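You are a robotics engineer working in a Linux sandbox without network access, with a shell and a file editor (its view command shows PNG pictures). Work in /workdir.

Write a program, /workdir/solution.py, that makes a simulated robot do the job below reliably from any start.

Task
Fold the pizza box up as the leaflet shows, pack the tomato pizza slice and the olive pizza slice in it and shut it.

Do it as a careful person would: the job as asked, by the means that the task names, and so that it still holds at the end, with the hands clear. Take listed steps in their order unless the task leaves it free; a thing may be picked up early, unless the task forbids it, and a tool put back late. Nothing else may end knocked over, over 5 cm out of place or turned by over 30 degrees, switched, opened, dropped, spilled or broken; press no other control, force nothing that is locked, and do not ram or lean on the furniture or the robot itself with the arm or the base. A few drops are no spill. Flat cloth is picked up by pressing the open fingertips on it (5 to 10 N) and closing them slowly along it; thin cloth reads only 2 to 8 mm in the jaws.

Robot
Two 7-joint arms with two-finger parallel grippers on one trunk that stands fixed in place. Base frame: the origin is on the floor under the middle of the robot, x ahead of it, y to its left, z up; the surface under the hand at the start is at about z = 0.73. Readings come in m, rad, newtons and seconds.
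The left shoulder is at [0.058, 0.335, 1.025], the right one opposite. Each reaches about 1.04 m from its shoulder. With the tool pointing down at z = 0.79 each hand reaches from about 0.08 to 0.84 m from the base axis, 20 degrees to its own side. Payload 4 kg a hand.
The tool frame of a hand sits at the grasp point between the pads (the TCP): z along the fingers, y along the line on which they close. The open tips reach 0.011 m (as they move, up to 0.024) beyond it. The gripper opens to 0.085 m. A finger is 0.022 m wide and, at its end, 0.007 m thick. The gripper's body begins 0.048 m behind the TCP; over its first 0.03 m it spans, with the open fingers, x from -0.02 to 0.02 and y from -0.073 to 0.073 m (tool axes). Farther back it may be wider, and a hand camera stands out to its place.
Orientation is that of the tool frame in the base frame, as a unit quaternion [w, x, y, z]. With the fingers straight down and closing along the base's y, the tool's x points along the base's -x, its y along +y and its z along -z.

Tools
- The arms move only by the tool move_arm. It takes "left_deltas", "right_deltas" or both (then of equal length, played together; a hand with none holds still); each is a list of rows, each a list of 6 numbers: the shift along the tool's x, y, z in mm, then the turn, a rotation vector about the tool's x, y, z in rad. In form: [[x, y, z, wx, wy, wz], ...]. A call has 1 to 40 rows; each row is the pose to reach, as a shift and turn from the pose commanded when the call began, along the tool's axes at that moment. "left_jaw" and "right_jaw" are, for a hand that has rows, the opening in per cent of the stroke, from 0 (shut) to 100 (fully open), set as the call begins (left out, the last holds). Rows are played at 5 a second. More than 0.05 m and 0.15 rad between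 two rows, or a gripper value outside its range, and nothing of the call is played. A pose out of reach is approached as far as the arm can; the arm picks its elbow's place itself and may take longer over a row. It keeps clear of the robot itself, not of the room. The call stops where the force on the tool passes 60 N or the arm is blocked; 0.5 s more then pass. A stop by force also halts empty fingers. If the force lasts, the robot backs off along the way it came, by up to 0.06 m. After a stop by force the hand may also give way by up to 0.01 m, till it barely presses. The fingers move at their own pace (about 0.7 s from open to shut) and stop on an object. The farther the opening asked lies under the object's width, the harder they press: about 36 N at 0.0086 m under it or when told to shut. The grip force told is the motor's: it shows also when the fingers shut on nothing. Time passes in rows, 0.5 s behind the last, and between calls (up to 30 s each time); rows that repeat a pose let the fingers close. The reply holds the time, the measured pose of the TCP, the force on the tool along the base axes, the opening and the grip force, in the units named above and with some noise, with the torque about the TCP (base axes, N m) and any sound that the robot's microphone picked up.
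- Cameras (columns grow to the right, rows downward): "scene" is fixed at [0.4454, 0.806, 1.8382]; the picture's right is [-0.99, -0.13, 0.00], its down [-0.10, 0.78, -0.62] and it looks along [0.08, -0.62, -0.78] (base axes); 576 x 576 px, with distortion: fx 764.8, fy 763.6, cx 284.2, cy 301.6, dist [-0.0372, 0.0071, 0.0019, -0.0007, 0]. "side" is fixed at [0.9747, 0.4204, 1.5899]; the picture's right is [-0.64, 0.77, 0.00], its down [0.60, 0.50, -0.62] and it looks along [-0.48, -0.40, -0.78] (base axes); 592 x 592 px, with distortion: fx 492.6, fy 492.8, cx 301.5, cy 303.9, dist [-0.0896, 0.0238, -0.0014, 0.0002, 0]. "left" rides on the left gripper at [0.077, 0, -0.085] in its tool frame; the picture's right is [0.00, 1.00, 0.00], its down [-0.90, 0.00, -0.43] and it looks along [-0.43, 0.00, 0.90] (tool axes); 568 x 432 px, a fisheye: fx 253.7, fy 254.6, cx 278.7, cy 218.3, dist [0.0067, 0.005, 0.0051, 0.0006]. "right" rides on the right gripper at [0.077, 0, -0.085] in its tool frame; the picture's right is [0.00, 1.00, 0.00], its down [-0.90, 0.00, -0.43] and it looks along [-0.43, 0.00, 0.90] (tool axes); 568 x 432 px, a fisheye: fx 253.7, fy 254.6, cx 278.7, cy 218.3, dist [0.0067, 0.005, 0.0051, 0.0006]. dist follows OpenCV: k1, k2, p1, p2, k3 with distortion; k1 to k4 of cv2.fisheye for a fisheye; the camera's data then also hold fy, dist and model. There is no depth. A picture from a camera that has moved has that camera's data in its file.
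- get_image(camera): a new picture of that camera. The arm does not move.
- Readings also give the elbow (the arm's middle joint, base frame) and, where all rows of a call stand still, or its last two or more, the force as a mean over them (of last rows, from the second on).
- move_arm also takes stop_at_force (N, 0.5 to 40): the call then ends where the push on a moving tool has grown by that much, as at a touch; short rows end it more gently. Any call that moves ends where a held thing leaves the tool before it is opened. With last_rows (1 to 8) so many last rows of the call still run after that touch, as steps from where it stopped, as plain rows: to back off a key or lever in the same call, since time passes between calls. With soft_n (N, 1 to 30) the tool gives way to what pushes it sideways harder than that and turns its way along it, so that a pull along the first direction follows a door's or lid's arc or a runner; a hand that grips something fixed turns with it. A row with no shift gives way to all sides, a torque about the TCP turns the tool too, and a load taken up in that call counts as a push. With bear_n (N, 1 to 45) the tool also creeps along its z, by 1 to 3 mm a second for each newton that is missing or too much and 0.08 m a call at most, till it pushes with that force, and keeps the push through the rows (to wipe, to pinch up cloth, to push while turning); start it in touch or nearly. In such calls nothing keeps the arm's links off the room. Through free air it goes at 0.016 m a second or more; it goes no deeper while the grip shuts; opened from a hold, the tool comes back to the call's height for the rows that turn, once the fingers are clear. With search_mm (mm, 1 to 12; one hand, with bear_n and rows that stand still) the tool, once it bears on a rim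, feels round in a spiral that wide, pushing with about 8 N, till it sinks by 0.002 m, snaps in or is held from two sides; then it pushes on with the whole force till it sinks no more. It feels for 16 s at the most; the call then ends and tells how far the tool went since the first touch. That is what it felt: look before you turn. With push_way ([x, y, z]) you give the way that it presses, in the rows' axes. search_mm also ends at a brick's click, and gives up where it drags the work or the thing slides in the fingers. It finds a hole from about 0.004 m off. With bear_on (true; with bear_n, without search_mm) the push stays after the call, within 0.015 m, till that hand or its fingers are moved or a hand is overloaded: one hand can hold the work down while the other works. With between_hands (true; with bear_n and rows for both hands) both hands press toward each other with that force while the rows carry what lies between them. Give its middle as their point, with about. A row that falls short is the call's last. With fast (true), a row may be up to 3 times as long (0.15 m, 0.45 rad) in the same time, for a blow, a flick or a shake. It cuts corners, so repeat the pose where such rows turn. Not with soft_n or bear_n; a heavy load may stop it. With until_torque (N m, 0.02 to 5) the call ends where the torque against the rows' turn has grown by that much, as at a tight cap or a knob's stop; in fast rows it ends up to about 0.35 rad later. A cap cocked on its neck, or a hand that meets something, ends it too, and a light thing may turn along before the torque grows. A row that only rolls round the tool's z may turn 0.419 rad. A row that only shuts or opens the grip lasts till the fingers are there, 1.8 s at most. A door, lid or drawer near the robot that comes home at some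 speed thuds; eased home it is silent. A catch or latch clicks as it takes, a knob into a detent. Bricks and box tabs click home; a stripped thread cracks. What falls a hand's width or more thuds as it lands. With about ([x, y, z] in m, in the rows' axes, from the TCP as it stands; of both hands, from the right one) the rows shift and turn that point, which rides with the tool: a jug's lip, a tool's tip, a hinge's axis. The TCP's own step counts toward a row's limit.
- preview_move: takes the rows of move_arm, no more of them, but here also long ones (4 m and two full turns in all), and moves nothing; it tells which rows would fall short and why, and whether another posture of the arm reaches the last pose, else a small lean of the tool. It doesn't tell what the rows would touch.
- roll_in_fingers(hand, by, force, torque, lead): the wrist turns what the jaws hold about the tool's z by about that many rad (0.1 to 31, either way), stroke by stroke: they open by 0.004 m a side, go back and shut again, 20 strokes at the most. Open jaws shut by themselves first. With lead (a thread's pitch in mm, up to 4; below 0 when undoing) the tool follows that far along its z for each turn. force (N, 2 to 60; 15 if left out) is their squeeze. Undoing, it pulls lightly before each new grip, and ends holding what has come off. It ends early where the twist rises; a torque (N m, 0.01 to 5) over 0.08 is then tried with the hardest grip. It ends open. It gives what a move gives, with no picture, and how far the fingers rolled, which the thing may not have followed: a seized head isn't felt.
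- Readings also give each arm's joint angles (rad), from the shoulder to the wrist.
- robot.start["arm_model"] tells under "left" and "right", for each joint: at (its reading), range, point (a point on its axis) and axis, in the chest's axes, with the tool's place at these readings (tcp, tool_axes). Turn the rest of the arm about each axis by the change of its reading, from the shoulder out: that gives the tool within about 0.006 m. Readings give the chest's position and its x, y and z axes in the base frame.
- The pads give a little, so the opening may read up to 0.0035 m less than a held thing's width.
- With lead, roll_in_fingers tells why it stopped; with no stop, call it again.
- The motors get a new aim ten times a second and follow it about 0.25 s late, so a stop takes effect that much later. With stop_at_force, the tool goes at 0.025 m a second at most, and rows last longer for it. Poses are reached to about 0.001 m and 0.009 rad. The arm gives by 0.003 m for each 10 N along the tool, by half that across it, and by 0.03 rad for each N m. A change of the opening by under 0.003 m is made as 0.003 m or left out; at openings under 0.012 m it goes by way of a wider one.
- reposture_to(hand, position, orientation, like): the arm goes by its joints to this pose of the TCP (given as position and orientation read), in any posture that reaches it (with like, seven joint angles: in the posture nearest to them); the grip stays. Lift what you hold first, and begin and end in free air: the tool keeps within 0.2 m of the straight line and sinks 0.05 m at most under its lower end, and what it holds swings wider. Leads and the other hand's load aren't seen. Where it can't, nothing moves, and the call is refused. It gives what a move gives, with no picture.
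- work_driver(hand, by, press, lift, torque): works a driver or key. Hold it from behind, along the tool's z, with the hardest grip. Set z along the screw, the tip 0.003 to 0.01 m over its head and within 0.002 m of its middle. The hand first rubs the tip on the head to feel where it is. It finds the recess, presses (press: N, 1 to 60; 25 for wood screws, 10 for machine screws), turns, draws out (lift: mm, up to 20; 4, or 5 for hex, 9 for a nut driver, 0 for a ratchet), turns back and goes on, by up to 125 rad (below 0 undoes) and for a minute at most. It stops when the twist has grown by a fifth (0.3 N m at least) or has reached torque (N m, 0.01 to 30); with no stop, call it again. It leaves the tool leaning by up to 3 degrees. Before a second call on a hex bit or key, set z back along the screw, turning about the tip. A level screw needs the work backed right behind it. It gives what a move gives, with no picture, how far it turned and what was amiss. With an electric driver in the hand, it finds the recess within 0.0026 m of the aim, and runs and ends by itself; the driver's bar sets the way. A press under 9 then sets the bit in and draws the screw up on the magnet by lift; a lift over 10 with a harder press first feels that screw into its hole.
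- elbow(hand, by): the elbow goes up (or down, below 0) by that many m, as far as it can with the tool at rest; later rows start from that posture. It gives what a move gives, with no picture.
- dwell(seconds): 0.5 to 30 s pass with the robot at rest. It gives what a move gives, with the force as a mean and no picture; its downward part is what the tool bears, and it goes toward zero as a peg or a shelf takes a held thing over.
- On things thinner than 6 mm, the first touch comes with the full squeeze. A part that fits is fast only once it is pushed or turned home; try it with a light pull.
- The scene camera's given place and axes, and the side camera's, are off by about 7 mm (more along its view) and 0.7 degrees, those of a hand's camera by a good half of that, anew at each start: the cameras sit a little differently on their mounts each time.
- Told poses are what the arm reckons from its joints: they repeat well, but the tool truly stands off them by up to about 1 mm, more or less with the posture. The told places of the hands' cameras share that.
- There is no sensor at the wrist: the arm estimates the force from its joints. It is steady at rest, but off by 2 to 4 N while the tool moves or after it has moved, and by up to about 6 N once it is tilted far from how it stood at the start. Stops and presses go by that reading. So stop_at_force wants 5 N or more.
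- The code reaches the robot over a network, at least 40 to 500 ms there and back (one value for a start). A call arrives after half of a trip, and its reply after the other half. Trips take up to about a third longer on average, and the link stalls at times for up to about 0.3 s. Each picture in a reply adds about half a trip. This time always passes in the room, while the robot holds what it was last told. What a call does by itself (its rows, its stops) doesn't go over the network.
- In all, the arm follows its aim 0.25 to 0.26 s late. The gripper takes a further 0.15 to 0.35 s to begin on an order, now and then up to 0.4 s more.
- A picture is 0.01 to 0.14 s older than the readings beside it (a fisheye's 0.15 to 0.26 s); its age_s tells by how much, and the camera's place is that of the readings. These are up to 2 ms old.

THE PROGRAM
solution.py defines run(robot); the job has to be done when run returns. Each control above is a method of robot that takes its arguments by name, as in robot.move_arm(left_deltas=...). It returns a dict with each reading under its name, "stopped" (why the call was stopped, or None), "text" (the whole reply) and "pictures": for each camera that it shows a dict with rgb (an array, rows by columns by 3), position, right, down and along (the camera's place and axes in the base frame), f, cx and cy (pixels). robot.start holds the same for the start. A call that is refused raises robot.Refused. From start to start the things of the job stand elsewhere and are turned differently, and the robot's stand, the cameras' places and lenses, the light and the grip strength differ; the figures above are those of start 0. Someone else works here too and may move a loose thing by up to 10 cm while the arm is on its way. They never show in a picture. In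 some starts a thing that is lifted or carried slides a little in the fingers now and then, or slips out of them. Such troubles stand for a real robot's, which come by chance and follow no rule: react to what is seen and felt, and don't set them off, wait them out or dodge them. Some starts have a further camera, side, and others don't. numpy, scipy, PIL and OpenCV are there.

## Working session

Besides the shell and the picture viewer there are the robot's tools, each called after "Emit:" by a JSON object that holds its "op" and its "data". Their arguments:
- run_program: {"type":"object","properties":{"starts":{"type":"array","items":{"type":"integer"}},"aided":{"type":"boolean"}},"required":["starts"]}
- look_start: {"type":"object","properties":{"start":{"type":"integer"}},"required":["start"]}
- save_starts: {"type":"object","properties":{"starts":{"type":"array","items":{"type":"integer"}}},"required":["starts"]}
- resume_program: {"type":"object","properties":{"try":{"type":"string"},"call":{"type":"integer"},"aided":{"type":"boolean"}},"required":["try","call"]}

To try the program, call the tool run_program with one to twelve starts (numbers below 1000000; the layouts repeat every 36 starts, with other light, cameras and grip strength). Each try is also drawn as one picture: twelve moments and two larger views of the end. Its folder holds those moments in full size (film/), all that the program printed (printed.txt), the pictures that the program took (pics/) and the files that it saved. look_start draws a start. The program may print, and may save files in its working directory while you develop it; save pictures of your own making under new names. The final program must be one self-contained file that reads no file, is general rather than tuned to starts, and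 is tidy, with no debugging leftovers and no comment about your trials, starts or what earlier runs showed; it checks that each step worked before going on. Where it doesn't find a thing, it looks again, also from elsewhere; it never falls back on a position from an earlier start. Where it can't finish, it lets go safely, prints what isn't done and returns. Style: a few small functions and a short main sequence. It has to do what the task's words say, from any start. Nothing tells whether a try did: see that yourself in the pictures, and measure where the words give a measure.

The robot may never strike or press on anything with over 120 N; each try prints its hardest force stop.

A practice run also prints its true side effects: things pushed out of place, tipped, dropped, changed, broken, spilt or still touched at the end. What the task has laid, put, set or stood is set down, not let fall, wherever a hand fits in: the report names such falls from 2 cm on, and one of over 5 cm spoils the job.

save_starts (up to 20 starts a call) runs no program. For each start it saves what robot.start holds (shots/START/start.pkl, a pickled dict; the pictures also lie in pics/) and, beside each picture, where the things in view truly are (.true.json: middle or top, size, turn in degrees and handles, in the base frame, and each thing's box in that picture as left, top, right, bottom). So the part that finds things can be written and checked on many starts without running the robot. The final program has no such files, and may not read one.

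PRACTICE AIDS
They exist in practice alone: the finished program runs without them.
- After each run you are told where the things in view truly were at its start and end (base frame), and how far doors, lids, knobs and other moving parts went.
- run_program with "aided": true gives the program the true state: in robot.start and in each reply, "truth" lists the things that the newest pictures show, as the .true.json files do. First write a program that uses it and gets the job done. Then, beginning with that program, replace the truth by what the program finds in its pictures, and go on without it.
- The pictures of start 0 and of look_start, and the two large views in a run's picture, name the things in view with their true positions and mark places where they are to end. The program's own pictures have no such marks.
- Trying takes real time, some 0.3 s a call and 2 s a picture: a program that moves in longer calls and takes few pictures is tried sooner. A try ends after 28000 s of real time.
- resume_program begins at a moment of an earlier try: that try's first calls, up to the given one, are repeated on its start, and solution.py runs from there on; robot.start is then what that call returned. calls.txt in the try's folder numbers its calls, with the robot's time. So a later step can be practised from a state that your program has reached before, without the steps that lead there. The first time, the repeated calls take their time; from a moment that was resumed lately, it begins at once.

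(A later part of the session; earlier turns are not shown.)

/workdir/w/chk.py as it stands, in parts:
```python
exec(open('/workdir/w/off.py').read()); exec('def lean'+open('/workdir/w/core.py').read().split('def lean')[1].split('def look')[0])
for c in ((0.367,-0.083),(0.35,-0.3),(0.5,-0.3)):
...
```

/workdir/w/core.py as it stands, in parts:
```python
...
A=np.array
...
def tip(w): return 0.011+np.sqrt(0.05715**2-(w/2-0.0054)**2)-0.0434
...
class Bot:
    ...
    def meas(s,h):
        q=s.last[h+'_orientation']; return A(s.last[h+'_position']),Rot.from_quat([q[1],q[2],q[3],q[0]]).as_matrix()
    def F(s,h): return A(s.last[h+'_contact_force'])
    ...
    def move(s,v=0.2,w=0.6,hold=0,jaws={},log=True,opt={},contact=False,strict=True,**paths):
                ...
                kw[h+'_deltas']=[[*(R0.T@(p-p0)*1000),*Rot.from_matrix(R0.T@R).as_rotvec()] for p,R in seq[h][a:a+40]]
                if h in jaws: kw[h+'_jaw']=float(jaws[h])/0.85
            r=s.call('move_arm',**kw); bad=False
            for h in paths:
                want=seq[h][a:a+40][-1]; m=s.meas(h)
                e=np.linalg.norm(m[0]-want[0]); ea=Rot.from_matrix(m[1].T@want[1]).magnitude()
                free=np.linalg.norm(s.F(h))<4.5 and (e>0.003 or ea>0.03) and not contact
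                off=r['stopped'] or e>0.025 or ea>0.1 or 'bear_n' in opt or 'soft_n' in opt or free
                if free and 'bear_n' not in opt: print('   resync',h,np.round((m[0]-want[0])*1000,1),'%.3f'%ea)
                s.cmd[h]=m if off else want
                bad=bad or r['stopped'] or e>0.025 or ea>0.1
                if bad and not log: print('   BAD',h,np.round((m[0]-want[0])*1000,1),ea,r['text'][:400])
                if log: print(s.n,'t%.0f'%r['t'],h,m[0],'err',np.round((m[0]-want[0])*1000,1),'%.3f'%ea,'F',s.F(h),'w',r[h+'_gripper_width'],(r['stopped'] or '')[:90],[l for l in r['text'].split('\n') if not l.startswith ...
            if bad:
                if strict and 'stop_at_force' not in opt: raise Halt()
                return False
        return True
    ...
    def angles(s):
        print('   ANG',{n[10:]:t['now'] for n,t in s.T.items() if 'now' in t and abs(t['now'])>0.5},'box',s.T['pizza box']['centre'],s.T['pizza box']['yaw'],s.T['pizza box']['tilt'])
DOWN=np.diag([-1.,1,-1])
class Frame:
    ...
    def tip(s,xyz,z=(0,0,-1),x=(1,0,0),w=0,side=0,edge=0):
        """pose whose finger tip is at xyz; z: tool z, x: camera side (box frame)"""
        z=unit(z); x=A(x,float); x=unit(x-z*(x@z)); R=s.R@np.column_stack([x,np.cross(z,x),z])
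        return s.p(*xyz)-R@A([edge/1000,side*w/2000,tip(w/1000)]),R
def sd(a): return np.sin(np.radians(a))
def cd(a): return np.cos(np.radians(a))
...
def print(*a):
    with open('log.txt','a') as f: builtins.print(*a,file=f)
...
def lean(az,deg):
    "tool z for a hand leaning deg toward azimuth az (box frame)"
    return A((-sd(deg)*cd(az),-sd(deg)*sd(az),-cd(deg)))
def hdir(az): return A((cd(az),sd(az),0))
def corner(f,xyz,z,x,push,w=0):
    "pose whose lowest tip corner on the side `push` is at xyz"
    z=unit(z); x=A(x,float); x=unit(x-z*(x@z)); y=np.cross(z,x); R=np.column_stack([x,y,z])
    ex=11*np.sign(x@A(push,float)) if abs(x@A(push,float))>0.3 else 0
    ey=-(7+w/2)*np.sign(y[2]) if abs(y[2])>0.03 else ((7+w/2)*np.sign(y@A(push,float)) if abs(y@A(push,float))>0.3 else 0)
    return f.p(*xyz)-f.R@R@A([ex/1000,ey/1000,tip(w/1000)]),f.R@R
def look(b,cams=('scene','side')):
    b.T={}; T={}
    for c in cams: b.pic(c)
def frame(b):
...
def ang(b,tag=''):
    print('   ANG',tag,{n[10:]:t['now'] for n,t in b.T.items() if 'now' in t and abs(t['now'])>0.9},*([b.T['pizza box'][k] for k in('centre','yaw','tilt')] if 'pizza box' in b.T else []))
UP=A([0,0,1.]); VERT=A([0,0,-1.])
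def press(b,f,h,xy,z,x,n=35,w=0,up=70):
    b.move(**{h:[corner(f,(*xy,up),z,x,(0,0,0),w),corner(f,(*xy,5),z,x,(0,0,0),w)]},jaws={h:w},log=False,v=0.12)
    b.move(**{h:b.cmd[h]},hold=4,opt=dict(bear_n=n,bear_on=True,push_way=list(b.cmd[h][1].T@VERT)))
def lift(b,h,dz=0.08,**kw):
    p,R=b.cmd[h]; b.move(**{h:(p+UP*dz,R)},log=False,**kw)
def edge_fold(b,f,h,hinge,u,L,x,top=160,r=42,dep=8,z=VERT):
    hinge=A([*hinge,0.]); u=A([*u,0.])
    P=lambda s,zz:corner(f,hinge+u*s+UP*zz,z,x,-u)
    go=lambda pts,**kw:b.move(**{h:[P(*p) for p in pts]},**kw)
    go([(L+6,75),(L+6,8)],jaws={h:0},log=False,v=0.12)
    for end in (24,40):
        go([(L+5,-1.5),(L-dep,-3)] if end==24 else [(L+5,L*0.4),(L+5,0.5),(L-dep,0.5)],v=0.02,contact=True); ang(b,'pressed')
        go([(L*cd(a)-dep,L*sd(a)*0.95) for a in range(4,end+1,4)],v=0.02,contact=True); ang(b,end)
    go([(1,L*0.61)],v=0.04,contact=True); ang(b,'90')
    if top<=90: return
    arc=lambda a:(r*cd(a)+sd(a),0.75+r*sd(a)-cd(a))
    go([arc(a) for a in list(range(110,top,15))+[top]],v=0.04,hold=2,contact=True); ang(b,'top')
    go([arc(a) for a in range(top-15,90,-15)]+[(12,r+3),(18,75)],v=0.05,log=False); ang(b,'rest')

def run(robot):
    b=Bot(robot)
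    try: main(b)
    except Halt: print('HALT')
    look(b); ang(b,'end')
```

```bash
cd /workdir; d=$(ls -d runs/* | tail -1); cat $d/log.txt
```

```text
   FRAME 0.3672 -0.0830 179.5 n=5
3 t7 right [ 0.366  -0.2331  1.0042] err [ 0.  -0.1 -0.3] 0.003 F [-1.5 -1.1  0.6] w 0.0  
3 t7 left [0.3685 0.1167 0.9741] err [-0.3 -0.3 -0.4] 0.005 F [0.5 0.8 0.9] w 0.0  
5 t13 left [ 0.392  -0.0461  0.7516] err [-0.5 -0.3 -5.7] 0.015 F [-2.9  8.1 35.4] w 0.0  
7 t19 right [ 0.2152 -0.0822  0.754 ] err [-6.  -0.4  2.5] 0.013 F [-15.4   1.   10.5] w 0.0  
   ANG pressed {} [0.368, -0.084, 0.731] 180.0 0
8 t21 right [ 0.2262 -0.0818  0.7746] err [0.5 0.  0. ] 0.003 F [-0.7 -0.8  0. ] w 0.0  
   ANG 24 {} [0.37, -0.084, 0.731] 180.0 0
9 t25 right [ 0.2165 -0.0834  0.7544] err [-4.7 -1.6 -0.6] 0.011 F [-9.4  0.6  1. ] w 0.0  
   ANG pressed {} [0.37, -0.084, 0.731] 180.0 0
10 t28 right [ 0.2325 -0.0817  0.7866] err [-0.9  0.2  0.4] 0.002 F [-1.4  0.9  0.3] w 0.0  
   ANG 40 {} [0.37, -0.084, 0.731] 180.0 0
11 t29 right [ 0.2642 -0.0827  0.7862] err [-0.  -0.5 -0. ] 0.002 F [-1.1  0.4  0.9] w 0.0  
   ANG 90 {} [0.37, -0.084, 0.731] 180.0 0
12 t32 right [ 0.3042 -0.0828  0.7707] err [-0.1 -0.3  0.2] 0.002 F [-2.9  1.4  3.2] w 0.0  
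   ANG top {} [0.37, -0.084, 0.731] 180.0 0
   ANG rest {} [0.37, -0.084, 0.731] 180.0 0
   resync left [ -0.2  -0.3 -15. ] 0.018
   FRAME 0.3700 -0.0840 180.0 n=5
   ANG  {} [0.37, -0.084, 0.731] 180.0 0
19 t43 left [ 0.3453 -0.0462  0.7516] err [ 0.3  0.4 -5.7] 0.022 F [-2.6  6.7 35.1] w 0.0  
21 t48 right [ 0.5232 -0.0844  0.7543] err [ 7.2 -0.4  2.8] 0.020 F [10.1  0.1  0.3] w 0.0  
   ANG pressed {} [0.37, -0.084, 0.731] 180.0 0
22 t51 right [ 0.5176 -0.0845  0.7775] err [ 6.1 -0.5  2.9] 0.016 F [8.7 0.3 0.7] w 0.0  
   ANG 24 {'left side': 26.6} [0.37, -0.084, 0.731] 180.0 0
23 t55 right [ 0.5221 -0.0842  0.7578] err [ 6.1 -0.2  2.8] 0.016 F [ 9.7 -1.8  0.6] w 0.0  
   ANG pressed {'left side': 10.1} [0.369, -0.085, 0.731] 180.0 0
24 t57 right [ 0.5067 -0.0844  0.7872] err [ 2.9 -0.4  1. ] 0.006 F [ 4.  -2.5  0.3] w 0.0  
   ANG 40 {'left side': 47.7} [0.369, -0.085, 0.731] 180.0 0
25 t59 right [ 0.473  -0.0848  0.7866] err [-0.  -0.8  0.4] 0.003 F [ 0.  -1.1  1.6] w 0.0  
   ANG 90 {'left side': 89.2} [0.369, -0.085, 0.731] 180.0 0
26 t62 right [ 0.4349 -0.084   0.7758] err [ 2.  -0.   5.3] 0.006 F [ 2.6 -1.1 10.9] w 0.0  
   ANG top {'left side': 151.1, 'left front ear': -28.0, 'left back ear': -27.9} [0.369, -0.085, 0.731] 180.0 0
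   ANG rest {'left side': 78.8, 'left front ear': -13.2, 'left back ear': -13.2} [0.369, -0.085, 0.731] 180.0 0
   resync left [  0.7  -0.3 -13.9] 0.018
   FRAME 0.3692 -0.0844 179.7 n=5
   ANG  {'left side': 78.8, 'left front ear': -13.2, 'left back ear': -13.2} [0.369, -0.084, 0.731] 180.0 0
   FRAME 0.3692 -0.0844 179.7 n=5
   ANG  {'left side': 78.8, 'left front ear': -13.2, 'left back ear': -13.2} [0.369, -0.084, 0.731] 180.0 0
   ANG end {'left side': 78.8, 'left front ear': -13.2, 'left back ear': -13.2} [0.369, -0.084, 0.731] 180.0 0
```

```bash
cd /workdir; for r in 008 009 010 011; do echo == $r; f=runs/${r}_start4/log.txt; [ -f $f ] || f=runs/${r}_start4/printed.txt; grep -v "^[0-9]* t[0-9]" $f | cut -c1-170 | head -45; done; sed -n '/^def run/,$p' runs/011_start4/solution.py; python3 -c "import mujoco" 
```

```text
== 008
[0.834, 0.459, -0.021, 2.3, 0.03, 0.384, 0.686] [0.281, 1.326, -1.103, 1.011, 0.703, 1.51, 2.035]
   ANG {} box [0.367, -0.083, 0.731] 180.0 0
   ANG {} box [0.367, -0.083, 0.731] 180.0 0
   ANG {} box [0.367, -0.083, 0.731] 180.0 0
   ANG {} box [0.368, -0.083, 0.731] 180.0 0
   ANG {} box [0.368, -0.084, 0.731] 180.0 0
   ANG {} box [0.368, -0.084, 0.731] 180.0 0
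   ANG {} box [0.369, -0.084, 0.731] 180.0 0
   ANG {} box [0.369, -0.084, 0.731] 180.0 0
   ANG {} box [0.369, -0.084, 0.731] 180.0 0
   ANG {} box [0.369, -0.084, 0.731] 180.0 0
   ANG {} box [0.369, -0.085, 0.731] -180.0 0
   ANG {} box [0.369, -0.085, 0.731] -180.0 0
   ANG {} box [0.369, -0.085, 0.731] -180.0 0
   ANG {} box [0.369, -0.085, 0.731] -180.0 0
   ANG {} box [0.369, -0.085, 0.731] -180.0 0
   ANG {} box [0.369, -0.085, 0.731] -180.0 0
   ANG {} box [0.369, -0.085, 0.731] -180.0 0
   ANG {} box [0.369, -0.085, 0.731] -180.0 0
   ANG {} box [0.369, -0.085, 0.731] -180.0 0
   ANG {} box [0.369, -0.085, 0.731] -180.0 0
   ANG {} box [0.369, -0.085, 0.731] -180.0 0
   ANG {} box [0.369, -0.085, 0.731] -180.0 0
   ANG {} box [0.369, -0.085, 0.731] -180.0 0
   ANG {} box [0.369, -0.085, 0.731] -180.0 0
   ANG {} box [0.369, -0.085, 0.731] -180.0 0
   ANG {} box [0.369, -0.085, 0.731] -180.0 0
   ANG {} box [0.37, -0.085, 0.731] -180.0 0
   ANG {} box [0.37, -0.085, 0.731] 180.0 0
   ANG {} box [0.37, -0.085, 0.731] 180.0 0
== 009
x 0 10 0.02 F [-1.  -0.2  1.7] [-1.3  0.6  1.5] [-1.1 -0.2  0.2] x [149.4031 -14.2469  24.3   ] ang 0.0 0.0 0.0 [0.371, -0.085, 0.731]
x 0 18 0.02 F [-0.2 -0.6  3.1] [0.4 0.2 1.7] [-1.   0.3 -0.4] x [148.7066 -14.7434  24.2   ] ang -0.0 -0.0 -0.0 [0.374, -0.086, 0.731]
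x 0 18 0.1 F [-0.8 -0.3  1.9] [-0.5  0.1  1. ] [-1.5  0.3  0.7] x [150.608  -14.9301  24.2   ] ang 0.0 0.5 0.5 [0.375, -0.086, 0.731]
x 4 12 0.02 F [-0.8  1.3  2.7] [-2.4  0.8  1.7] [-0.7 -0.4  0.8] x [154.11   -15.2119  24.8   ] ang -0.0 1.2 1.2 [0.375, -0.086, 0.731]
flat -0.1 [-1.6  1.5  6.9]
x -5 12 0.02 F [ 0.5 -1.1  2.3] [ 0.  -1.5  1.1] [-1.  -0.2 -0.3] x [150.7094 -15.1357  24.9   ] ang -0.0 0.9 0.9 [0.375, -0.086, 0.731]
flat -0.0 [-0.4 -0.3  4.2]
y 0 10 0.02 F [-1.9  0.4  2.4] [-4.4  0.1  1.4] [-9.   0.5 -1. ] x [147.6095 -15.1594  24.    ] ang -0.0 10.8 -0.0 [0.375, -0.086, 0.731]
y 0 18 0.02 F [-0.3  0.6  0.4] [-3.2  0.3  6.8] [-0.3 -0.1 -0.2] x [134.3    -15.      24.1943] ang -0.1 -0.0 -0.0 [0.375, -0.086, 0.731]
y 0 18 0.1 F [-0.2  1.1  1.7] [-2.6  1.1  6. ] [0.5 0.8 0.6] x [134.3    -15.      24.1943] ang -0.1 -0.0 -0.0 [0.375, -0.086, 0.731]
y 5 12 0.02 F [-1.4  0.4  1.5] [-4.3 -0.6  3.6] [-2.7 -1.2  1.6] x [137.3348 -15.      24.7112] ang -0.0 -0.0 -0.0 [0.375, -0.086, 0.731]
c 0 12 0.02 F [-0.5  0.3  1.6] [-5.3  0.3  6.5] [-0.7  0.5 -1.2] x [141.2    -15.      24.1943] ang -0.1 -0.0 -0.0 [0.374, -0.086, 0.731]
== 010
y 0 1 0.05 -0.5 F [-1.2  0.8  2.3] [-1.5  0.6  1.4] [-0.9  0.2 -0.8] x [ -0.1 -15.1  -0.4] ang -0.0 -0.0 -0.0 e 142.6
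y 0 2 0.05 -0.5 F [ 0.  -0.6  1.5] [-1.8 -0.7  1.3] [-0.4  0.  -0.8] x [ -1.3 -15.3  -0. ] ang -0.0 0.4 0.4 e 142.0
y 0 3 0.05 -0.5 F [-0.3  0.1  1.3] [-3.7  1.   2.3] [-1.2  0.8  0.5] x [ -1.6 -14.6  -0.3] ang -0.0 -0.0 -0.0 e 141.8
y 0 4 0.05 -0.5 F [-1.6 -0.7  1.8] [-7.4  1.4  1.3] [-2.2 -0.8 -0.5] x [ -1.8 -14.5  -0.4] ang 0.2 -0.0 -0.0 e 141.3
y 0 5 0.05 -0.5 F [-0.6 -1.1  1.5] [-7.5 -1.2  1.1] [-5.9 -1.5 -1.6] x [ -2.2 -14.5  -0.6] ang 0.0 11.0 -0.0 e 141.1
x 0 1 0.05 -0.5 F [ 0.4 -1.6  1.1] [-2.2 -0.7 -0.2] [-0.2 -0.7 -1.8] x [ -0.1 -14.9  -0.5] ang 0.0 1.2 1.2 e 140.7
x 0 2 0.05 -0.5 F [-1.9  0.9  4.1] [-4.5  0.3  2.6] [-0.9  0.9  0.4] x [ -0.2 -14.3  -0.4] ang -0.0 0.9 0.9 e 140.4
x 0 3 0.05 -0.5 F [-2.   0.6  2.8] [-6.5  1.   2.4] [-1.5 -1.3 -0.8] x [  0.  -14.6  -0.6] ang -0.0 0.2 0.2 e 140.2
x 0 4 0.05 -0.5 F [ 0.5 -0.4  1.4] [-8.   0.1  3.3] [-0.1  0.9  0. ] x [ -0.4 -14.6  -0.6] ang -0.0 0.1 0.1 e 140.2
x 0 5 0.05 -0.5 F [0.3 0.3 2.2] [-8.7  0.5  4.4] [-7.5  1.5 -0.5] x [ -0.5 -14.3  -0.3] ang -0.0 10.0 -0.0 e 140.1
y 0 2 0.01 -0.5 F [-1.3 -0.9  2.7] [-3.7 -1.5  2.2] [-0.5 -0.8  0.7] x [ -1.4 -15.1  -0.6] ang -0.0 0.2 0.2 e 139.7
y 0 3 0.01 -0.5 F [-1.3  0.6  3.6] [-4.6 -0.6  1.5] [-2.  -0.4 -0.8] x [ -1.6 -14.5  -0.2] ang 0.1 -0.0 -0.0 e 139.6
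y 0 4 0.01 -0.5 F [-0.1  0.8  3. ] [-4.3  1.5  0.9] [-4.   1.4 -2.5] x [ -1.7 -15.1  -0. ] ang -0.0 10.2 -0.0 e 139.4
y 4 2 0.05 -0.5 F [-0.9  0.   1.3] [-1.7  0.8  0.8] [-1.2  0.6 -1.2] x [  0.1 -14.8   0.3] ang -0.0 -0.0 -0.0 e 139.4
y 4 3 0.05 -0.5 F [-2.1  0.5 -0.4] [-3.5  0.7 -0.2] [-1.2 -0.1 -1.1] x [ -0.5 -14.7   0.3] ang -0.0 0.3 0.3 e 139.4
y 4 4 0.05 -0.5 F [-1.1 -0.7  2.4] [-6.5 -0.1  1.7] [-1.3 -2.   1.4] x [ -0.6 -14.7  -0.2] ang 0.0 -0.0 -0.0 e 139.3
y -8 2 0.05 -0.5 F [-0.9  2.4  2. ] [-3.7  1.7  2.2] [-0.6  0.2  0.9] x [ -4.8 -14.6   0.3] ang 0.0 0.5 0.5 e 139.3
y -8 3 0.05 -0.5 F [-1.   1.   2.2] [-4.9  0.4  1.4] [-1.6  0.8 -1.3] x [ -5.2 -14.6   0.6] ang -0.0 0.1 0.1 e 139.2
y -8 4 0.05 -0.5 F [1.2 0.8 2.6] [-3.   0.5  2.4] [ 0.  -0.4 -0.4] x [ -5.  -14.5  -0.1] ang -0.0 -0.0 -0.0 e 139.2
y 0 3 0.05 -0.5 F [-0.9  0.6  0.9] [-5.3  0.6  1.9] [-2.6  0.7  0.1] x [ -1.6 -14.8  -0.5] ang -0.0 -0.0 -0.0 e 139.1
-0.0
-0.0
45 -0.0 -> -0.0 [-2.5 -1.   1.7]
60 -0.0 -> -0.0 [-1.3  0.2  0.5]
75 -0.0 -> -0.0 [-1.8  0.5  0. ]
90 -0.0 -> -0.0 [-2.3  0.4  0.9]
105 -0.0 -> -0.0 [-2.3 -0.7  0.5]
120 -0.0 -> -0.0 [-0.7 -0.1  1.4]
135 -0.0 -> -0.0 [-1.4  0.4 -1.3]
150 -0.0 -> -0.0 [-2.1  1.4  0.8]
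   ANG {'right front ear': 0.9, 'right back ear': 1.0} box [0.371, -0.087, 0.731] 180.0 0
   ANG {'right front ear': 0.9, 'right back ear': 1.0} box [0.371, -0.087, 0.731] 180.0 0
== 011
y 0 4 0.01 -0.5 F [-1.1  0.8  2.1] [-5.4  1.1  2.7] [-1.5  1.1 -0.5] x [ -2.1 -14.7  -0. ] ang -0.0 -0.0 -0.0 e 142.6
y 0 5 0.01 -0.5 F [-0.3  1.3  2.5] [-7.5  1.6  2. ] [-5.8  0.4 -1.2] x [ -2.2 -14.3  -0. ] ang -0.0 10.2 -0.0 e 142.0
y 0 6 0.01 -0.5 F [-1.6  1.4  1.4] [-8.8  1.7  0.7] [-7.8  1.4 -1.7] x [ -2.2 -14.2  -0.2] ang -0.0 10.5 -0.0 e 141.5
y 0 7 0.01 -0.5 F [-0.7  0.9  1.9] [-10.5   1.8   1.8] [-7.9  1.5 -0.6] x [ -2.8 -13.8  -0.3] ang -0.0 10.8 -0.0 e 140.9
y 0 8 0.01 -0.5 F [-1.3 -2.3  2.7] [-11.6   0.5   5.4] [-1.6  0.3  0.4] x [ -3.6 -14.9  -0. ] ang -0.0 -0.0 -0.0 e 140.3
y 0 10 0.01 -0.5 F [ 0.1 -1.1  1.9] [-10.    0.3   3.2] [-1.4 -0.5 -1.5] x [ -5.5 -14.1   0.9] ang -0.1 -0.0 -0.0 e 140.3
x 0 4 0.01 -0.5 F [ 0.4 -2.3  2.7] [-7.5 -0.1  3.2] [-1.5 -1.7  0.1] x [ -0.6 -14.6  -0.9] ang -0.0 0.1 0.1 e 140.2
x 0 5 0.01 -0.5 F [-2.8  0.8  2.8] [-9.6  1.7  2.5] [-8.5  0.4 -0.3] x [ -0.6 -14.3  -0.5] ang -0.0 10.6 -0.0 e 140.1
x 0 6 0.01 -0.5 F [-2.3  0.4  3.4] [-13.2   2.1   3.7] [-10.4  -0.3   0.8] x [ -0.3 -14.4  -0.3] ang -0.0 9.9 -0.0 e 139.4
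x 0 7 0.01 -0.5 F [-0.8  1.3  0.4] [-13.1   1.1   2.1] [-11.    0.3  -1.5] x [ -0.4 -14.8  -0.3] ang -0.0 10.1 -0.0 e 139.2
x 0 8 0.01 -0.5 F [-0.2 -0.3  3.5] [-15.1  -0.5   5.2] [-12.2  -0.9   0.5] x [ -0.8 -14.4  -0.2] ang -0.1 9.6 -0.0 e 138.9
x 0 10 0.01 -0.5 F [-0.9  0.   2.1] [-17.6   0.9   4.1] [-22.9   0.6   0.3] x [ -1.4 -14.2  -0.4] ang -0.0 9.5 -0.0 e 138.2
x 0 5 0.02 -2 F [0.1 1.  6. ] [-9.9  0.1  9.5] [-7.8  1.1 -1.7] x [ -0.4 -15.1  -0.4] ang -0.0 9.8 -0.0 e 132.4
x 0 7 0.02 -2 F [-0.9  1.9  8.5] [-15.4   3.6  10.5] [-13.2   3.9  -0.4] x [ -0.2 -15.5  -0.3] ang -0.0 10.2 -0.0 e 132.4
x 0 5 0.02 0.5 F [-1.3 -0.3  2.4] [-10.5   0.4   2.2] [-1.6 -0.4 -0.3] x [ -0.6 -15.   -0.1] ang -0.0 -0.0 -0.0 e 132.8
x 0 7 0.02 0.5 F [ 0.6 -1.5  3.4] [-11.   -0.6   6. ] [-13.6   1.9   0.7] x [ -0.7 -15.   -0.3] ang -0.0 9.4 -0.0 e 133.1
20 14.2 [-13.    1.9   0.9]
30 -0.0 [-0.1 -0.5  0.2]
40 -0.0 [ 0.2 -1.2  0.5]
-0.0
45 -0.0 -> -0.0 [-0.6 -0.4  2. ]
60 -0.0 -> -0.0 [-1.1  0.4  0.5]
75 -0.0 -> -0.0 [-2.2  0.5  1.2]
90 -0.0 -> -0.0 [-1.6  0.8  1.5]
105 -0.0 -> -0.0 [-2.9 -0.3  1.2]
120 -0.0 -> -0.0 [-2.5  0.6  0. ]
135 -0.0 -> -0.0 [-2.2 -1.   1. ]
150 -0.0 -> -0.0 [-2.2 -0.8  0.6]
   ANG {} box [0.375, -0.088, 0.731] 180.0 0
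   ANG {} box [0.375, -0.088, 0.731] 180.0 0
def run(robot):
    b=Bot(robot)
    b.pic('scene')
    t=b.T['pizza box']; f=Frame(t['centre'],179.6)
    hz=(sd(25),0,-cd(25))
    b.move(left=f.tip((-65,-25,40),hz,(1,0,0),85),right=f.tip((150,-15,60),x=(0,-1,0)),jaws={'left':85,'right':0},log=False)
    hold(b,f,'left',(-65,-15),hz,(1,0,0),35,85)
    now=lambda:b.T['pizza box right side']['now']
    Y=-15
    def edge():
        return np.mean([ (f.R.T@(A(t['centre'])-f.c))[0]*1000-x for n,x in (('pizza box',0),('pizza box left side',-117.1),('pizza box front wall',0),('pizza box back wall',0),('pizza box inner wall',0),('pizza box wall top',0),('pizza box left back ear',-116.6),('pizza box left front ear',-116.7)) for t in [b.T[n]]])+143
    def trial(face,tilt,dep,v,z0=-0.5,up=10,back=True):
        zz=(-sd(tilt),0,-cd(tilt))
        xx={'x':(1,0,0),'y':(0,-1,0),'c':(1,-1,0)}[face]; half={'x':11,'y':7,'c':13}[face]
        P=lambda x,z:f.tip((x+half,Y,z+half*abs(sd(tilt))),zz,xx)
        e=edge()
        b.move(right=[P(e+6,25),P(e+4,5),P(e+4,z0)],hold=1,log=False); f0=b.F('right')
        b.move(right=P(e-dep,z0),v=0.02,log=False); a0=now(); f1=b.F('right'); x1=(f.R.T@(b.meas('right')[0]-f.c)*1000)-A([half+e,0,24.5])
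        b.move(right=[P(e-dep-1.0,up)],v=v,log=False); a1=now(); f2=b.F('right')
        if not back and a1>7: return P,e
        b.move(right=P(e+6,up),v=0.02,log=False)
        print(face,tilt,dep,v,z0,'F',f0,f1,f2,'x',x1.round(1),'ang',a0,a1,now(),'e %.1f'%e)
        if now()>0.3:
            b.move(right=[P(150,25),P(115,25),P(115,0)],log=False,hold=1); b.move(right=P(115,25),log=False)
    for face in 'yx':
        for dep in (4,5,6,7,8,10):
            trial(face,0,dep,0.01)
    for dep in (5,7): trial('x',0,dep,0.02,z0=-2)
    for dep in (5,7): trial('x',0,dep,0.02,z0=0.5)
    for dep in (6,7,5,6,7,5):
        r=trial('x',0,dep,0.01,back=False)
        if r: break
    P,e=r; h=e-52
    for a in (20,30,40):
        b.move(right=[P(h+(52-dep)*cd(a),(52-dep)*sd(a)*0.9)],v=0.02,log=False); print(a,now(),b.F('right'))
    b.move(right=[P(h+24,18)],v=0.03); print(now())
    for a in (45,60,75,90,105,120,135,150):
        x=h+(18/np.tan(np.radians(a))+1.5 if a<=90 else 52*cd(a)+1)
        b.move(right=P(x,18),v=0.03,hold=3,log=False); a1=now(); F=b.F('right')
        b.move(right=P(h+(52 if a<60 else 40),10),v=0.05,log=False); print(a,a1,'->',now(),F)
        if a in (90,135): b.pic('scene')
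    for k in range(2): b.call('dwell',seconds=15); b.angles()
```

```bash
cd /workdir; cat > w/e5.py <<'E'
def main(b):
    look(b); f=frame(b)
    X=(-1,0,0)
    b.move(right=[f.tip((0,150,250),x=hdir(a)) for a in (-45,-90,-135,-180)],left=[f.tip((0,-200,220),x=hdir(a)) for a in (45,90,135,180)],jaws={'left':0,'right':0},log=False)
    trials=[(dep,v,z0) for z0 in (-1.5,) for v in (0.02,0.06) for dep in (8,11,14)]+[(11,0.04,0),(11,0.04,-3),(11,0.12,-1.5)]
    for s in (1,-1):
        nm='pizza box '+('right' if s>0 else 'left')+' side'; u=A([s,0,0.])
        for dep,v,z0 in trials:
            f=frame(b)
            press(b,f,'left',(-25*s,-25),lean(-90,45),X,40,up=12 if (dep,v,z0)!=trials[0] else 60)
            P=lambda r,zz:corner(f,u*(91+r)+UP*zz,VERT,X,-u)
            go=lambda pts,**kw:b.move(right=[P(*p) for p in pts],log=False,**kw)
            def st():
                p,R=b.meas('right'); t=p+R@A([11*np.sign(R[:,0]@f.R@-u),0,tip(0)*1000])/1000; q=f.R.T@(t-f.c)*1000
                a=b.T[nm]['now']; sh=(f.R.T@(A(b.T[nm]['pivot'])-f.c))[0]*1000*s-91
                return 'x %.1f z %.1f ang %.1f cardz %.1f shift %.1f F %s'%(q[0]*s-143,q[2],a,52*sd(a),sh,b.F('right'))
            go([(58,25),(58,6)],v=0.12)
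            go([(57,z0),(52-dep,z0)],v=0.03,contact=True); s1=st()
            go([(52*cd(a)-dep,52*sd(a)) for a in (5.5,11)],v=v,contact=True); s2=st()
            go([(58,10)],v=0.03,contact=True)
            print('T',s,dep,v,z0,'|',s1,'|',s2,'| rest',b.T[nm]['now'])
            go([(58,20),(25,20),(25,-1)],v=0.15,hold=1,contact=True); go([(25,25)])
            lift(b,'left',0.025)
        b.move(right=f.tip((0,120,150),x=X),log=False); look(b)
E
python3 - <<'E'
s=open('/workdir/w/core.py').read()
s=s.replace("""push_way=list(b.cmd[h][1].T@VERT)))""","""push_way=list(b.cmd[h][1].T@VERT)),log=False)""")
s=s.replace("if free and 'bear_n' not in opt: print","if free and 'bear_n' not in opt and e<0.009: print")
open('/workdir/w/core.py','w').write(s)
E
cat w/core.py w/e5.py > solution.py; python3 -c "
exec(open('solution.py').read())"
```

```text
(no output)
```

Emit:
{"op": "run_program", "data": {"starts": [4], "aided": true}}

```text
start 4: the program ran to its end; ended at 86 s after 54 calls; force stops 1, the hardest at 60 N; side effects: pizza box is still touched; picture: runs/015_start4/film.png
truly, at the start (base frame, m): pizza box middle [0.367, -0.083, 0.731], turned 180.0 degrees; tomato pizza slice middle [0.317, 0.289, 0.75], turned 62.0 degrees; pizza box inside top [0.367, -0.084, 0.732], turned 180.0 degrees; olive pizza slice middle [0.394, 0.251, 0.75], turned 67.0 degrees; serving board middle [0.355, 0.27, 0.736], turned -26.0 degrees; bottle pump middle [0.501, 0.57, 0.796], turned 0.0 degrees; pizza box left side middle [0.484, -0.084, 0.731], turned to 0.0 degrees (shut 90.0, open 0.0); pizza box left front ear middle [0.485, 0.038, 0.731], turned to -0.0 degrees (shut 90.0, open 0.0); pizza box left back ear middle [0.483, -0.204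, 0.731], turned to 0.0 degrees (shut 90.0, open 0.0); pizza box front wall middle [0.368, 0.038, 0.731], turned to -0.0 degrees (shut 90.0, open 0.0); pizza box back wall middle [0.366, -0.204, 0.731], turned to -0.0 degrees (shut 90.0, open 0.0); pizza box leaflet middle [0.732, -0.117, 0.863], turned -72.0 degrees; pizza box wall top middle [0.368, 0.066, 0.731], turned to -0.0 degrees (shut 90.0, open 0.0); pizza box inner wall middle [0.369, 0.094, 0.731], turned to -0.0 degrees (shut 90.0, open 0.0); pizza box right side middle [0.25, -0.082, 0.731], turned to 0.0 degrees (shut 90.0, open 0.0); palm brush middle [0.58, 0.575, 0.774], turned 90.0 degrees
truly, at the end (base frame, m): pizza box middle [0.387, -0.09, 0.731], turned -177.0 degrees; tomato pizza slice middle [0.317, 0.289, 0.75], turned 62.0 degrees; pizza box inside top [0.387, -0.091, 0.732], turned -177.0 degrees; olive pizza slice middle [0.394, 0.251, 0.75], turned 67.0 degrees; pizza box right side middle [0.27, -0.096, 0.731], turned to 0.0 degrees (shut 90.0, open 0.0); pizza box front wall middle [0.381, 0.031, 0.731], turned to 0.1 degrees (shut 90.0, open 0.0); pizza box left side middle [0.504, -0.084, 0.731], turned to 0.4 degrees (shut 90.0, open 0.0); pizza box wall top middle [0.38, 0.059, 0.731], turned to -0.0 degrees (shut 90.0, open 0.0); pizza box left front ear middle [0.498, 0.038, 0.731], turned to 0.2 degrees (shut 90.0, open 0.0); pizza box right front ear middle [0.264, 0.025, 0.731], turned to 0.3 degrees (shut 90.0, open 0.0); pizza box right back ear middle [0.277, -0.216, 0.731], turned to 1.0 degrees (shut 90.0, open 0.0); pizza box inner wall middle [0.378, 0.087, 0.731], turned to -0.0 degrees (shut 90.0, open 0.0); pizza box back wall middle [0.394, -0.21, 0.731],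 turned to 0.0 degrees (shut 90.0, open 0.0); pizza box left back ear middle [0.51, -0.204, 0.731], turned to 0.5 degrees (shut 90.0, open 0.0); pizza box right lid wing middle [0.292, -0.337, 0.731], turned to 0.0 degrees (shut 90.0, open 0.0); pizza box lid middle [0.4, -0.327, 0.731], turned to -0.0 degrees (shut 90.0, open 0.0)
truly, parts that move: pizza box left side turns from 90 (shut) to 0 (open) degrees: 0 at the start, 0 to 0.4 on the way, 0.4 at the end; pizza box left front ear turns from 90 (shut) to 0 (open) degrees: -0 at the start, -0 to 0.2 on the way, 0.2 at the end; pizza box left back ear turns from 90 (shut) to 0 (open) degrees: 0 at the start, 0 to 0.5 on the way, 0.5 at the end; pizza box front wall turns from 90 (shut) to 0 (open) degrees: -0 at the start, -0 to 0.1 on the way, 0.1 at the end; pizza box back wall turns from 90 (shut) to 0 (open) degrees: -0 at the start, -0 to 0.1 on the way, 0 at the end; pizza box wall top turns from 90 (shut) to 0 (open) degrees: -0 at the start, -0 to -0 on the way, -0 at the end; pizza box inner wall turns from 90 (shut) to 0 (open) degrees: -0 at the start, -0 to -0 on the way, -0 at the end; pizza box right side turns from 90 (shut) to 0 (open) degrees: 0 at the start, 0 to 10.6 on the way, 0 at the end
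```

```bash
cd /workdir; d=$(ls -d runs/* | tail -1); grep -v FRAME $d/log.txt
```

```text
T 1 8 0.02 -1.5 | x -1.3 z -0.9 ang 0.0 cardz 0.0 shift -0.8 F [-13.3   1.    5.8] | x -3.7 z 8.7 ang 10.2 cardz 9.2 shift -2.8 F [-8.2 -0.2 -1.1] | rest 0.0
T 1 11 0.02 -1.5 | x -3.5 z -0.6 ang 0.2 cardz 0.2 shift -3.8 F [-16.2   2.5   5.8] | x -5.0 z 8.7 ang 10.6 cardz 9.6 shift -3.8 F [-13.5  -0.6  -1. ] | rest 0.0
T 1 14 0.02 -1.5 | x -4.3 z -0.6 ang 0.0 cardz 0.0 shift -4.2 F [-18.2  -0.1   6.7] | x -6.4 z 8.4 ang 10.1 cardz 9.1 shift -5.2 F [-14.7  -1.   -2. ] | rest 0.0
T 1 8 0.06 -1.5 | x -1.2 z -0.7 ang 0.0 cardz 0.0 shift -0.9 F [-15.1  -0.1   5.6] | x -3.1 z 8.6 ang 10.3 cardz 9.3 shift -1.9 F [-11.9  -0.1  -1.2] | rest 0.0
T 1 11 0.06 -1.5 | x -2.2 z -0.7 ang 0.0 cardz 0.0 shift -1.9 F [-16.8   1.    8. ] | x -4.2 z 8.3 ang 9.9 cardz 8.9 shift -2.9 F [-12.9  -0.7   1. ] | rest 0.0
   BAD right [-9.1 -2.5  1.1] 0.021495717475463548 t: 84.8
left_position: [0.4081, -0.0508, 0.7518]
left_orientation: [0.393, 0.919, 0.016, 0.016]
left_contact_force: [-0.5, 1.1, 2.7]
left_moment: [-0.29, -0.07, 0.16]
left_gripper_width: 0.0
left_grasp_force: 0.0
left_joint angles: [-0.136, 1.187, -0.848, 2.087, 0.061, -0.201, -0.267]
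left_elbow: [0.4438, 0.3899, 1.1871]
right_position: [0.2324, -0.0962, 0.7541]
right_orientation: [0.005, 1.0, 0.0
HALT
   ANG end {'right back ear': 1.0} [0.387, -0.09, 0.731] -177.0 0
```

```bash
cd /workdir; d=$(ls -d runs/* | tail -1); tail -14 $d/calls.txt | cut -c1-330; cat $d/printed.txt | tail
```

```text
41 68.1 s move_arm
42 69.5 s move_arm
43 71.3 s move_arm
44 72.6 s move_arm
45 74.0 s move_arm
46 75.8 s move_arm
47 76.8 s move_arm
48 78.0 s move_arm
49 79.2 s move_arm
50 81.1 s move_arm
51 82.5 s move_arm
52 84.8 s move_arm
53 85.1 s get_image
54 85.6 s get_image
```

```bash
cd /workdir; python3 - <<'E'
s=open('/workdir/w/core.py').read()
a=s.index("def edge_fold"); b_=s.index("def run(robot)")
s=s[:a]+'''def edge_fold(b,f,h,hinge,u,L,x,top=160,r=42,dep=12,z=VERT,wait=2,up=75):
    hinge=A([*hinge,0.]); u=A([*u,0.])
    P=lambda s,zz:corner(f,hinge+u*s+UP*zz,z,x,-u)
    go=lambda pts,**kw:b.move(**{h:[P(*p) for p in pts]},**kw)
    go([(L+6,up),(L+6,8)],jaws={h:0},log=False,v=0.12)
    for end in (24,40):
        go([(L+5,-1.5),(L-dep,-1.5)] if end==24 else [(L+5,L*0.4),(L+5,0.5),(L-dep,0.5)],v=0.04,contact=True,log=False)
        go([(L*cd(a)-dep,L*sd(a)*0.95) for a in range(8,end+1,8)],v=0.05,contact=True); ang(b,end)
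    go([(1,L*0.61)],v=0.05,contact=True,log=False)
    if top<=90: return
    arc=lambda a:(r*cd(a)+sd(a),0.75+r*sd(a)-cd(a))
    go([arc(a) for a in list(range(110,top,15))+[top]],v=0.05,hold=wait,contact=True); ang(b,'top')
    go([arc(a) for a in range(top-15,90,-15)]+[(12,r+3),(18,75)],v=0.06,log=False); ang(b,'rest')
def ear(b,f,h,sx,sy,x,d=18):
    P=lambda X,Y,z=14:f.tip((sx*X,sy*Y,z),x=x)
    b.move(**{h:[P(135,128,80),P(135,128)]},log=False,v=0.12)
    b.move(**{h:[P(75,134),P(48,120),P(42,90)]},v=0.06,contact=True,log=False); ang(b,'mid')
    b.move(**{h:[P(48,66),P(90-d-11,59)]},v=0.04,hold=2,contact=True); ang(b,'ear')
    b.move(**{h:[P(40,58),P(14,58),P(14,58,80)]},v=0.06,log=False); ang(b,'rest')
'''+s[b_:]
s=s.replace("n=35,w=0,up=70","n=30,w=0,up=70")
s=s.replace("{n[10:]:t['now']","{''.join(w[0] if w in('left','right','front','back') else w for w in n.split()[2:]):t['now']")
open('/workdir/w/core.py','w').write(s)
E
cat > w/e4.py <<'E'
def main(b):
    look(b); f=frame(b)
    X=(-1,0,0)
    b.move(right=[f.tip((0,150,250),x=hdir(a)) for a in (-45,-90,-135,-180)],left=[f.tip((0,-200,220),x=hdir(a)) for a in (45,90,135,180)],jaws={'left':0,'right':0},log=False)
    for s,wait in ((1,2),(-1,25)):
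        press(b,f,'left',(-25*s,-25),lean(-90,45),X)
        edge_fold(b,f,'right',(91*s,0),(s,0),52,X,top=172,wait=wait)
        lift(b,'left',0.04); look(b); f=frame(b)
        b.move(left=corner(f,(0,-45,60),lean(-90,45),X,(0,0,0)),right=f.tip((0,60,120),x=X),log=False)
    print('CALL',b.n)
    press(b,f,'left',(0,-50),lean(-90,35),X,20)
    for s in (1,-1): ear(b,f,'right',s,1,X)
    lift(b,'left',0.1); look(b); f=frame(b)
    b.move(left=f.tip((0,-150,120),x=X),right=corner(f,(0,50,100),lean(90,30),X,(0,0,0)),log=False)
    press(b,f,'right',(0,50),lean(90,30),X,20)
    for s in (1,-1): ear(b,f,'left',s,-1,X)
    lift(b,'right',0.1)
    print('CALL',b.n)
E
cat w/core.py w/e4.py > solution.py; python3 -c "
exec(open('solution.py').read())"
```

```text
(no output)
```

Emit:
{"op": "run_program", "data": {"starts": [4], "aided": true}}

```text
start 4: the program ran to its end; ended at 74 s after 36 calls; force stops 0; side effects: pizza box is still touched; picture: runs/016_start4/film.png
truly, at the start (base frame, m): pizza box middle [0.367, -0.083, 0.731], turned 180.0 degrees; tomato pizza slice middle [0.317, 0.289, 0.75], turned 62.0 degrees; pizza box inside top [0.367, -0.084, 0.732], turned 180.0 degrees; olive pizza slice middle [0.394, 0.251, 0.75], turned 67.0 degrees; serving board middle [0.355, 0.27, 0.736], turned -26.0 degrees; bottle pump middle [0.501, 0.57, 0.796], turned 0.0 degrees; pizza box left side middle [0.484, -0.084, 0.731], turned to 0.0 degrees (shut 90.0, open 0.0); pizza box left front ear middle [0.485, 0.038, 0.731], turned to -0.0 degrees (shut 90.0, open 0.0); pizza box left back ear middle [0.483, -0.204, 0.731], turned to 0.0 degrees (shut 90.0, open 0.0); pizza box front wall middle [0.368, 0.038, 0.731], turned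 to -0.0 degrees (shut 90.0, open 0.0); pizza box back wall middle [0.366, -0.204, 0.731], turned to -0.0 degrees (shut 90.0, open 0.0); pizza box leaflet middle [0.732, -0.117, 0.863], turned -72.0 degrees; pizza box wall top middle [0.368, 0.066, 0.731], turned to -0.0 degrees (shut 90.0, open 0.0); pizza box inner wall middle [0.369, 0.094, 0.731], turned to -0.0 degrees (shut 90.0, open 0.0); pizza box right side middle [0.25, -0.082, 0.731], turned to 0.0 degrees (shut 90.0, open 0.0); palm brush middle [0.58, 0.575, 0.774], turned 90.0 degrees
truly, at the end (base frame, m): pizza box middle [0.371, -0.086, 0.731], turned -180.0 degrees; tomato pizza slice middle [0.317, 0.289, 0.75], turned 62.0 degrees; pizza box inside top [0.371, -0.087, 0.732], turned -180.0 degrees; olive pizza slice middle [0.394, 0.251, 0.75], turned 67.0 degrees; pizza box front wall middle [0.371, 0.035, 0.731], turned to 0.0 degrees (shut 90.0, open 0.0); pizza box right back ear middle [0.263, -0.202, 0.755], turned to -34.3 degrees (shut 90.0, open 0.0); pizza box wall top middle [0.371, 0.063, 0.731], turned to -0.0 degrees (shut 90.0, open 0.0); pizza box left side middle [0.46, -0.086, 0.757], turned to 94.6 degrees (shut 90.0, open 0.0); pizza box right side middle [0.278, -0.086, 0.757], turned to 83.9 degrees (shut 90.0, open 0.0); pizza box inner wall middle [0.371, 0.091, 0.731], turned to -0.0 degrees (shut 90.0, open 0.0); pizza box left front ear middle [0.48, 0.028, 0.758], turned to -42.3 degrees (shut 90.0, open 0.0); pizza box right front ear middle [0.262, 0.03, 0.755], turned to -32.9 degrees (shut 90.0, open 0.0); pizza box right lid wing middle [0.264, -0.328, 0.731], turned to 0.0 degrees (shut 90.0, open 0.0); pizza box back wall middle [0.372, -0.207, 0.731], turned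 to 0.0 degrees (shut 90.0, open 0.0); pizza box lid middle [0.372, -0.324, 0.731], turned to -0.0 degrees (shut 90.0, open 0.0); pizza box left back ear middle [0.48, -0.198, 0.758], turned to -43.9 degrees (shut 90.0, open 0.0)
truly, parts that move: pizza box left side turns from 90 (shut) to 0 (open) degrees: 0 at the start, 0 to 163.8 on the way, 94.6 at the end; pizza box left front ear turns from 90 (shut) to 0 (open) degrees: -0 at the start, -78.8 to 0.1 on the way, -42.3 at the end; pizza box left back ear turns from 90 (shut) to 0 (open) degrees: 0 at the start, -81 to 0.2 on the way, -43.9 at the end; pizza box front wall turns from 90 (shut) to 0 (open) degrees: -0 at the start, -0 to 0.1 on the way, 0 at the end; pizza box back wall turns from 90 (shut) to 0 (open) degrees: -0 at the start, -0 to 0.1 on the way, 0 at the end; pizza box wall top turns from 90 (shut) to 0 (open) degrees: -0 at the start, -0 to -0 on the way, -0 at the end; pizza box inner wall turns from 90 (shut) to 0 (open) degrees: -0 at the start, -0 to -0 on the way, -0 at the end; pizza box right side turns from 90 (shut) to 0 (open) degrees: 0 at the start, 0 to 162.2 on the way, 83.9 at the end
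```

```bash
cd /workdir; d=$(ls -d runs/* | tail -1); cat $d/log.txt
```

```text
   FRAME 0.3672 -0.0830 179.5 n=5
8 t20 right [ 0.2235 -0.0849  0.7737] err [-6.2 -3.  -0.9] 0.022 F [-12.7  -0.1   1.2] w 0.0  
   ANG 24 {'rside': 22.2} [0.373, -0.085, 0.731] -180.0 0
10 t24 right [ 0.2335 -0.0827  0.7867] err [-3.9 -0.8  0.5] 0.013 F [-9.7  0.   3. ] w 0.0  
   ANG 40 {'rside': 43.4} [0.374, -0.085, 0.731] -179.0 0
12 t29 right [ 0.3078 -0.0822  0.767 ] err [1.1 0.3 4.9] 0.007 F [-1.8 -0.2 13. ] w 0.0  
   ANG top {'rside': 162.2, 'rfear': -68.6, 'rbear': -68.7} [0.374, -0.085, 0.731] -179.0 0
   ANG rest {'rside': 84.0, 'rfear': -33.6, 'rbear': -35.1} [0.374, -0.085, 0.731] -179.0 0
   FRAME 0.3730 -0.0848 -179.4 n=5
22 t45 right [ 0.5187 -0.0847  0.7786] err [ 8.2 -1.4  4. ] 0.022 F [10.4 -1.7  1. ] w 0.0  
   ANG 24 {'rside': 84.0, 'lside': 28.3, 'rfear': -32.9, 'rbear': -34.4} [0.371, -0.086, 0.731] -180.0 0
24 t50 right [ 0.5056 -0.0837  0.7883] err [ 2.8 -0.3  2.1] 0.011 F [ 5.2 -1.2  0.8] w 0.0  
   ANG 40 {'rside': 84.0, 'lside': 51.7, 'rfear': -32.9, 'rbear': -34.2} [0.371, -0.086, 0.731] -180.0 0
26 t59 right [ 0.4339 -0.0839  0.767 ] err [0.4 0.2 4.9] 0.004 F [ 1.  -2.4 11.9] w 0.0  
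   ANG top {'rside': 84.0, 'lside': 163.8, 'rfear': -32.9, 'lfear': -78.8, 'rbear': -34.3, 'lbear': -81.0} [0.371, -0.086, 0.731] -180.0 0
   ANG rest {'rside': 84.0, 'lside': 94.6, 'rfear': -32.9, 'lfear': -42.4, 'rbear': -34.3, 'lbear': -43.9} [0.371, -0.086, 0.731] -180.0 0
   FRAME 0.3712 -0.0856 -179.7 n=5
CALL 31
   BAD right [ 0.1 -0.2 52.5] 0.004513562853835992 t: 72.8
left_position: [0.3705, -0.0273, 0.7524]
left_orientation: [0.304, 0.953, 0.003, 0.002]
left_contact_force: [-2.3, 3.4, 19.6]
left_still pressing with: 20
left_moment: [-0.02, 0.19, 0.07]
left_gripper_width: 0.0
left_grasp_force: 26.8
left_joint angles: [0.028, 0.979, -0.707, 2.149, -0.058, -0.127, -0.34]
left_elbow: [0.4069, 0.3269, 1.263]
right_position: [0.237, -0.2145, 0.821]
right_ori
HALT
   ANG end {'rbear': -34.3, 'lside': 94.6, 'rside': 83.9, 'lfear': -42.3, 'rfear': -32.9, 'lbear': -43.9} [0.371, -0.086, 0.731] -180.0 0
```

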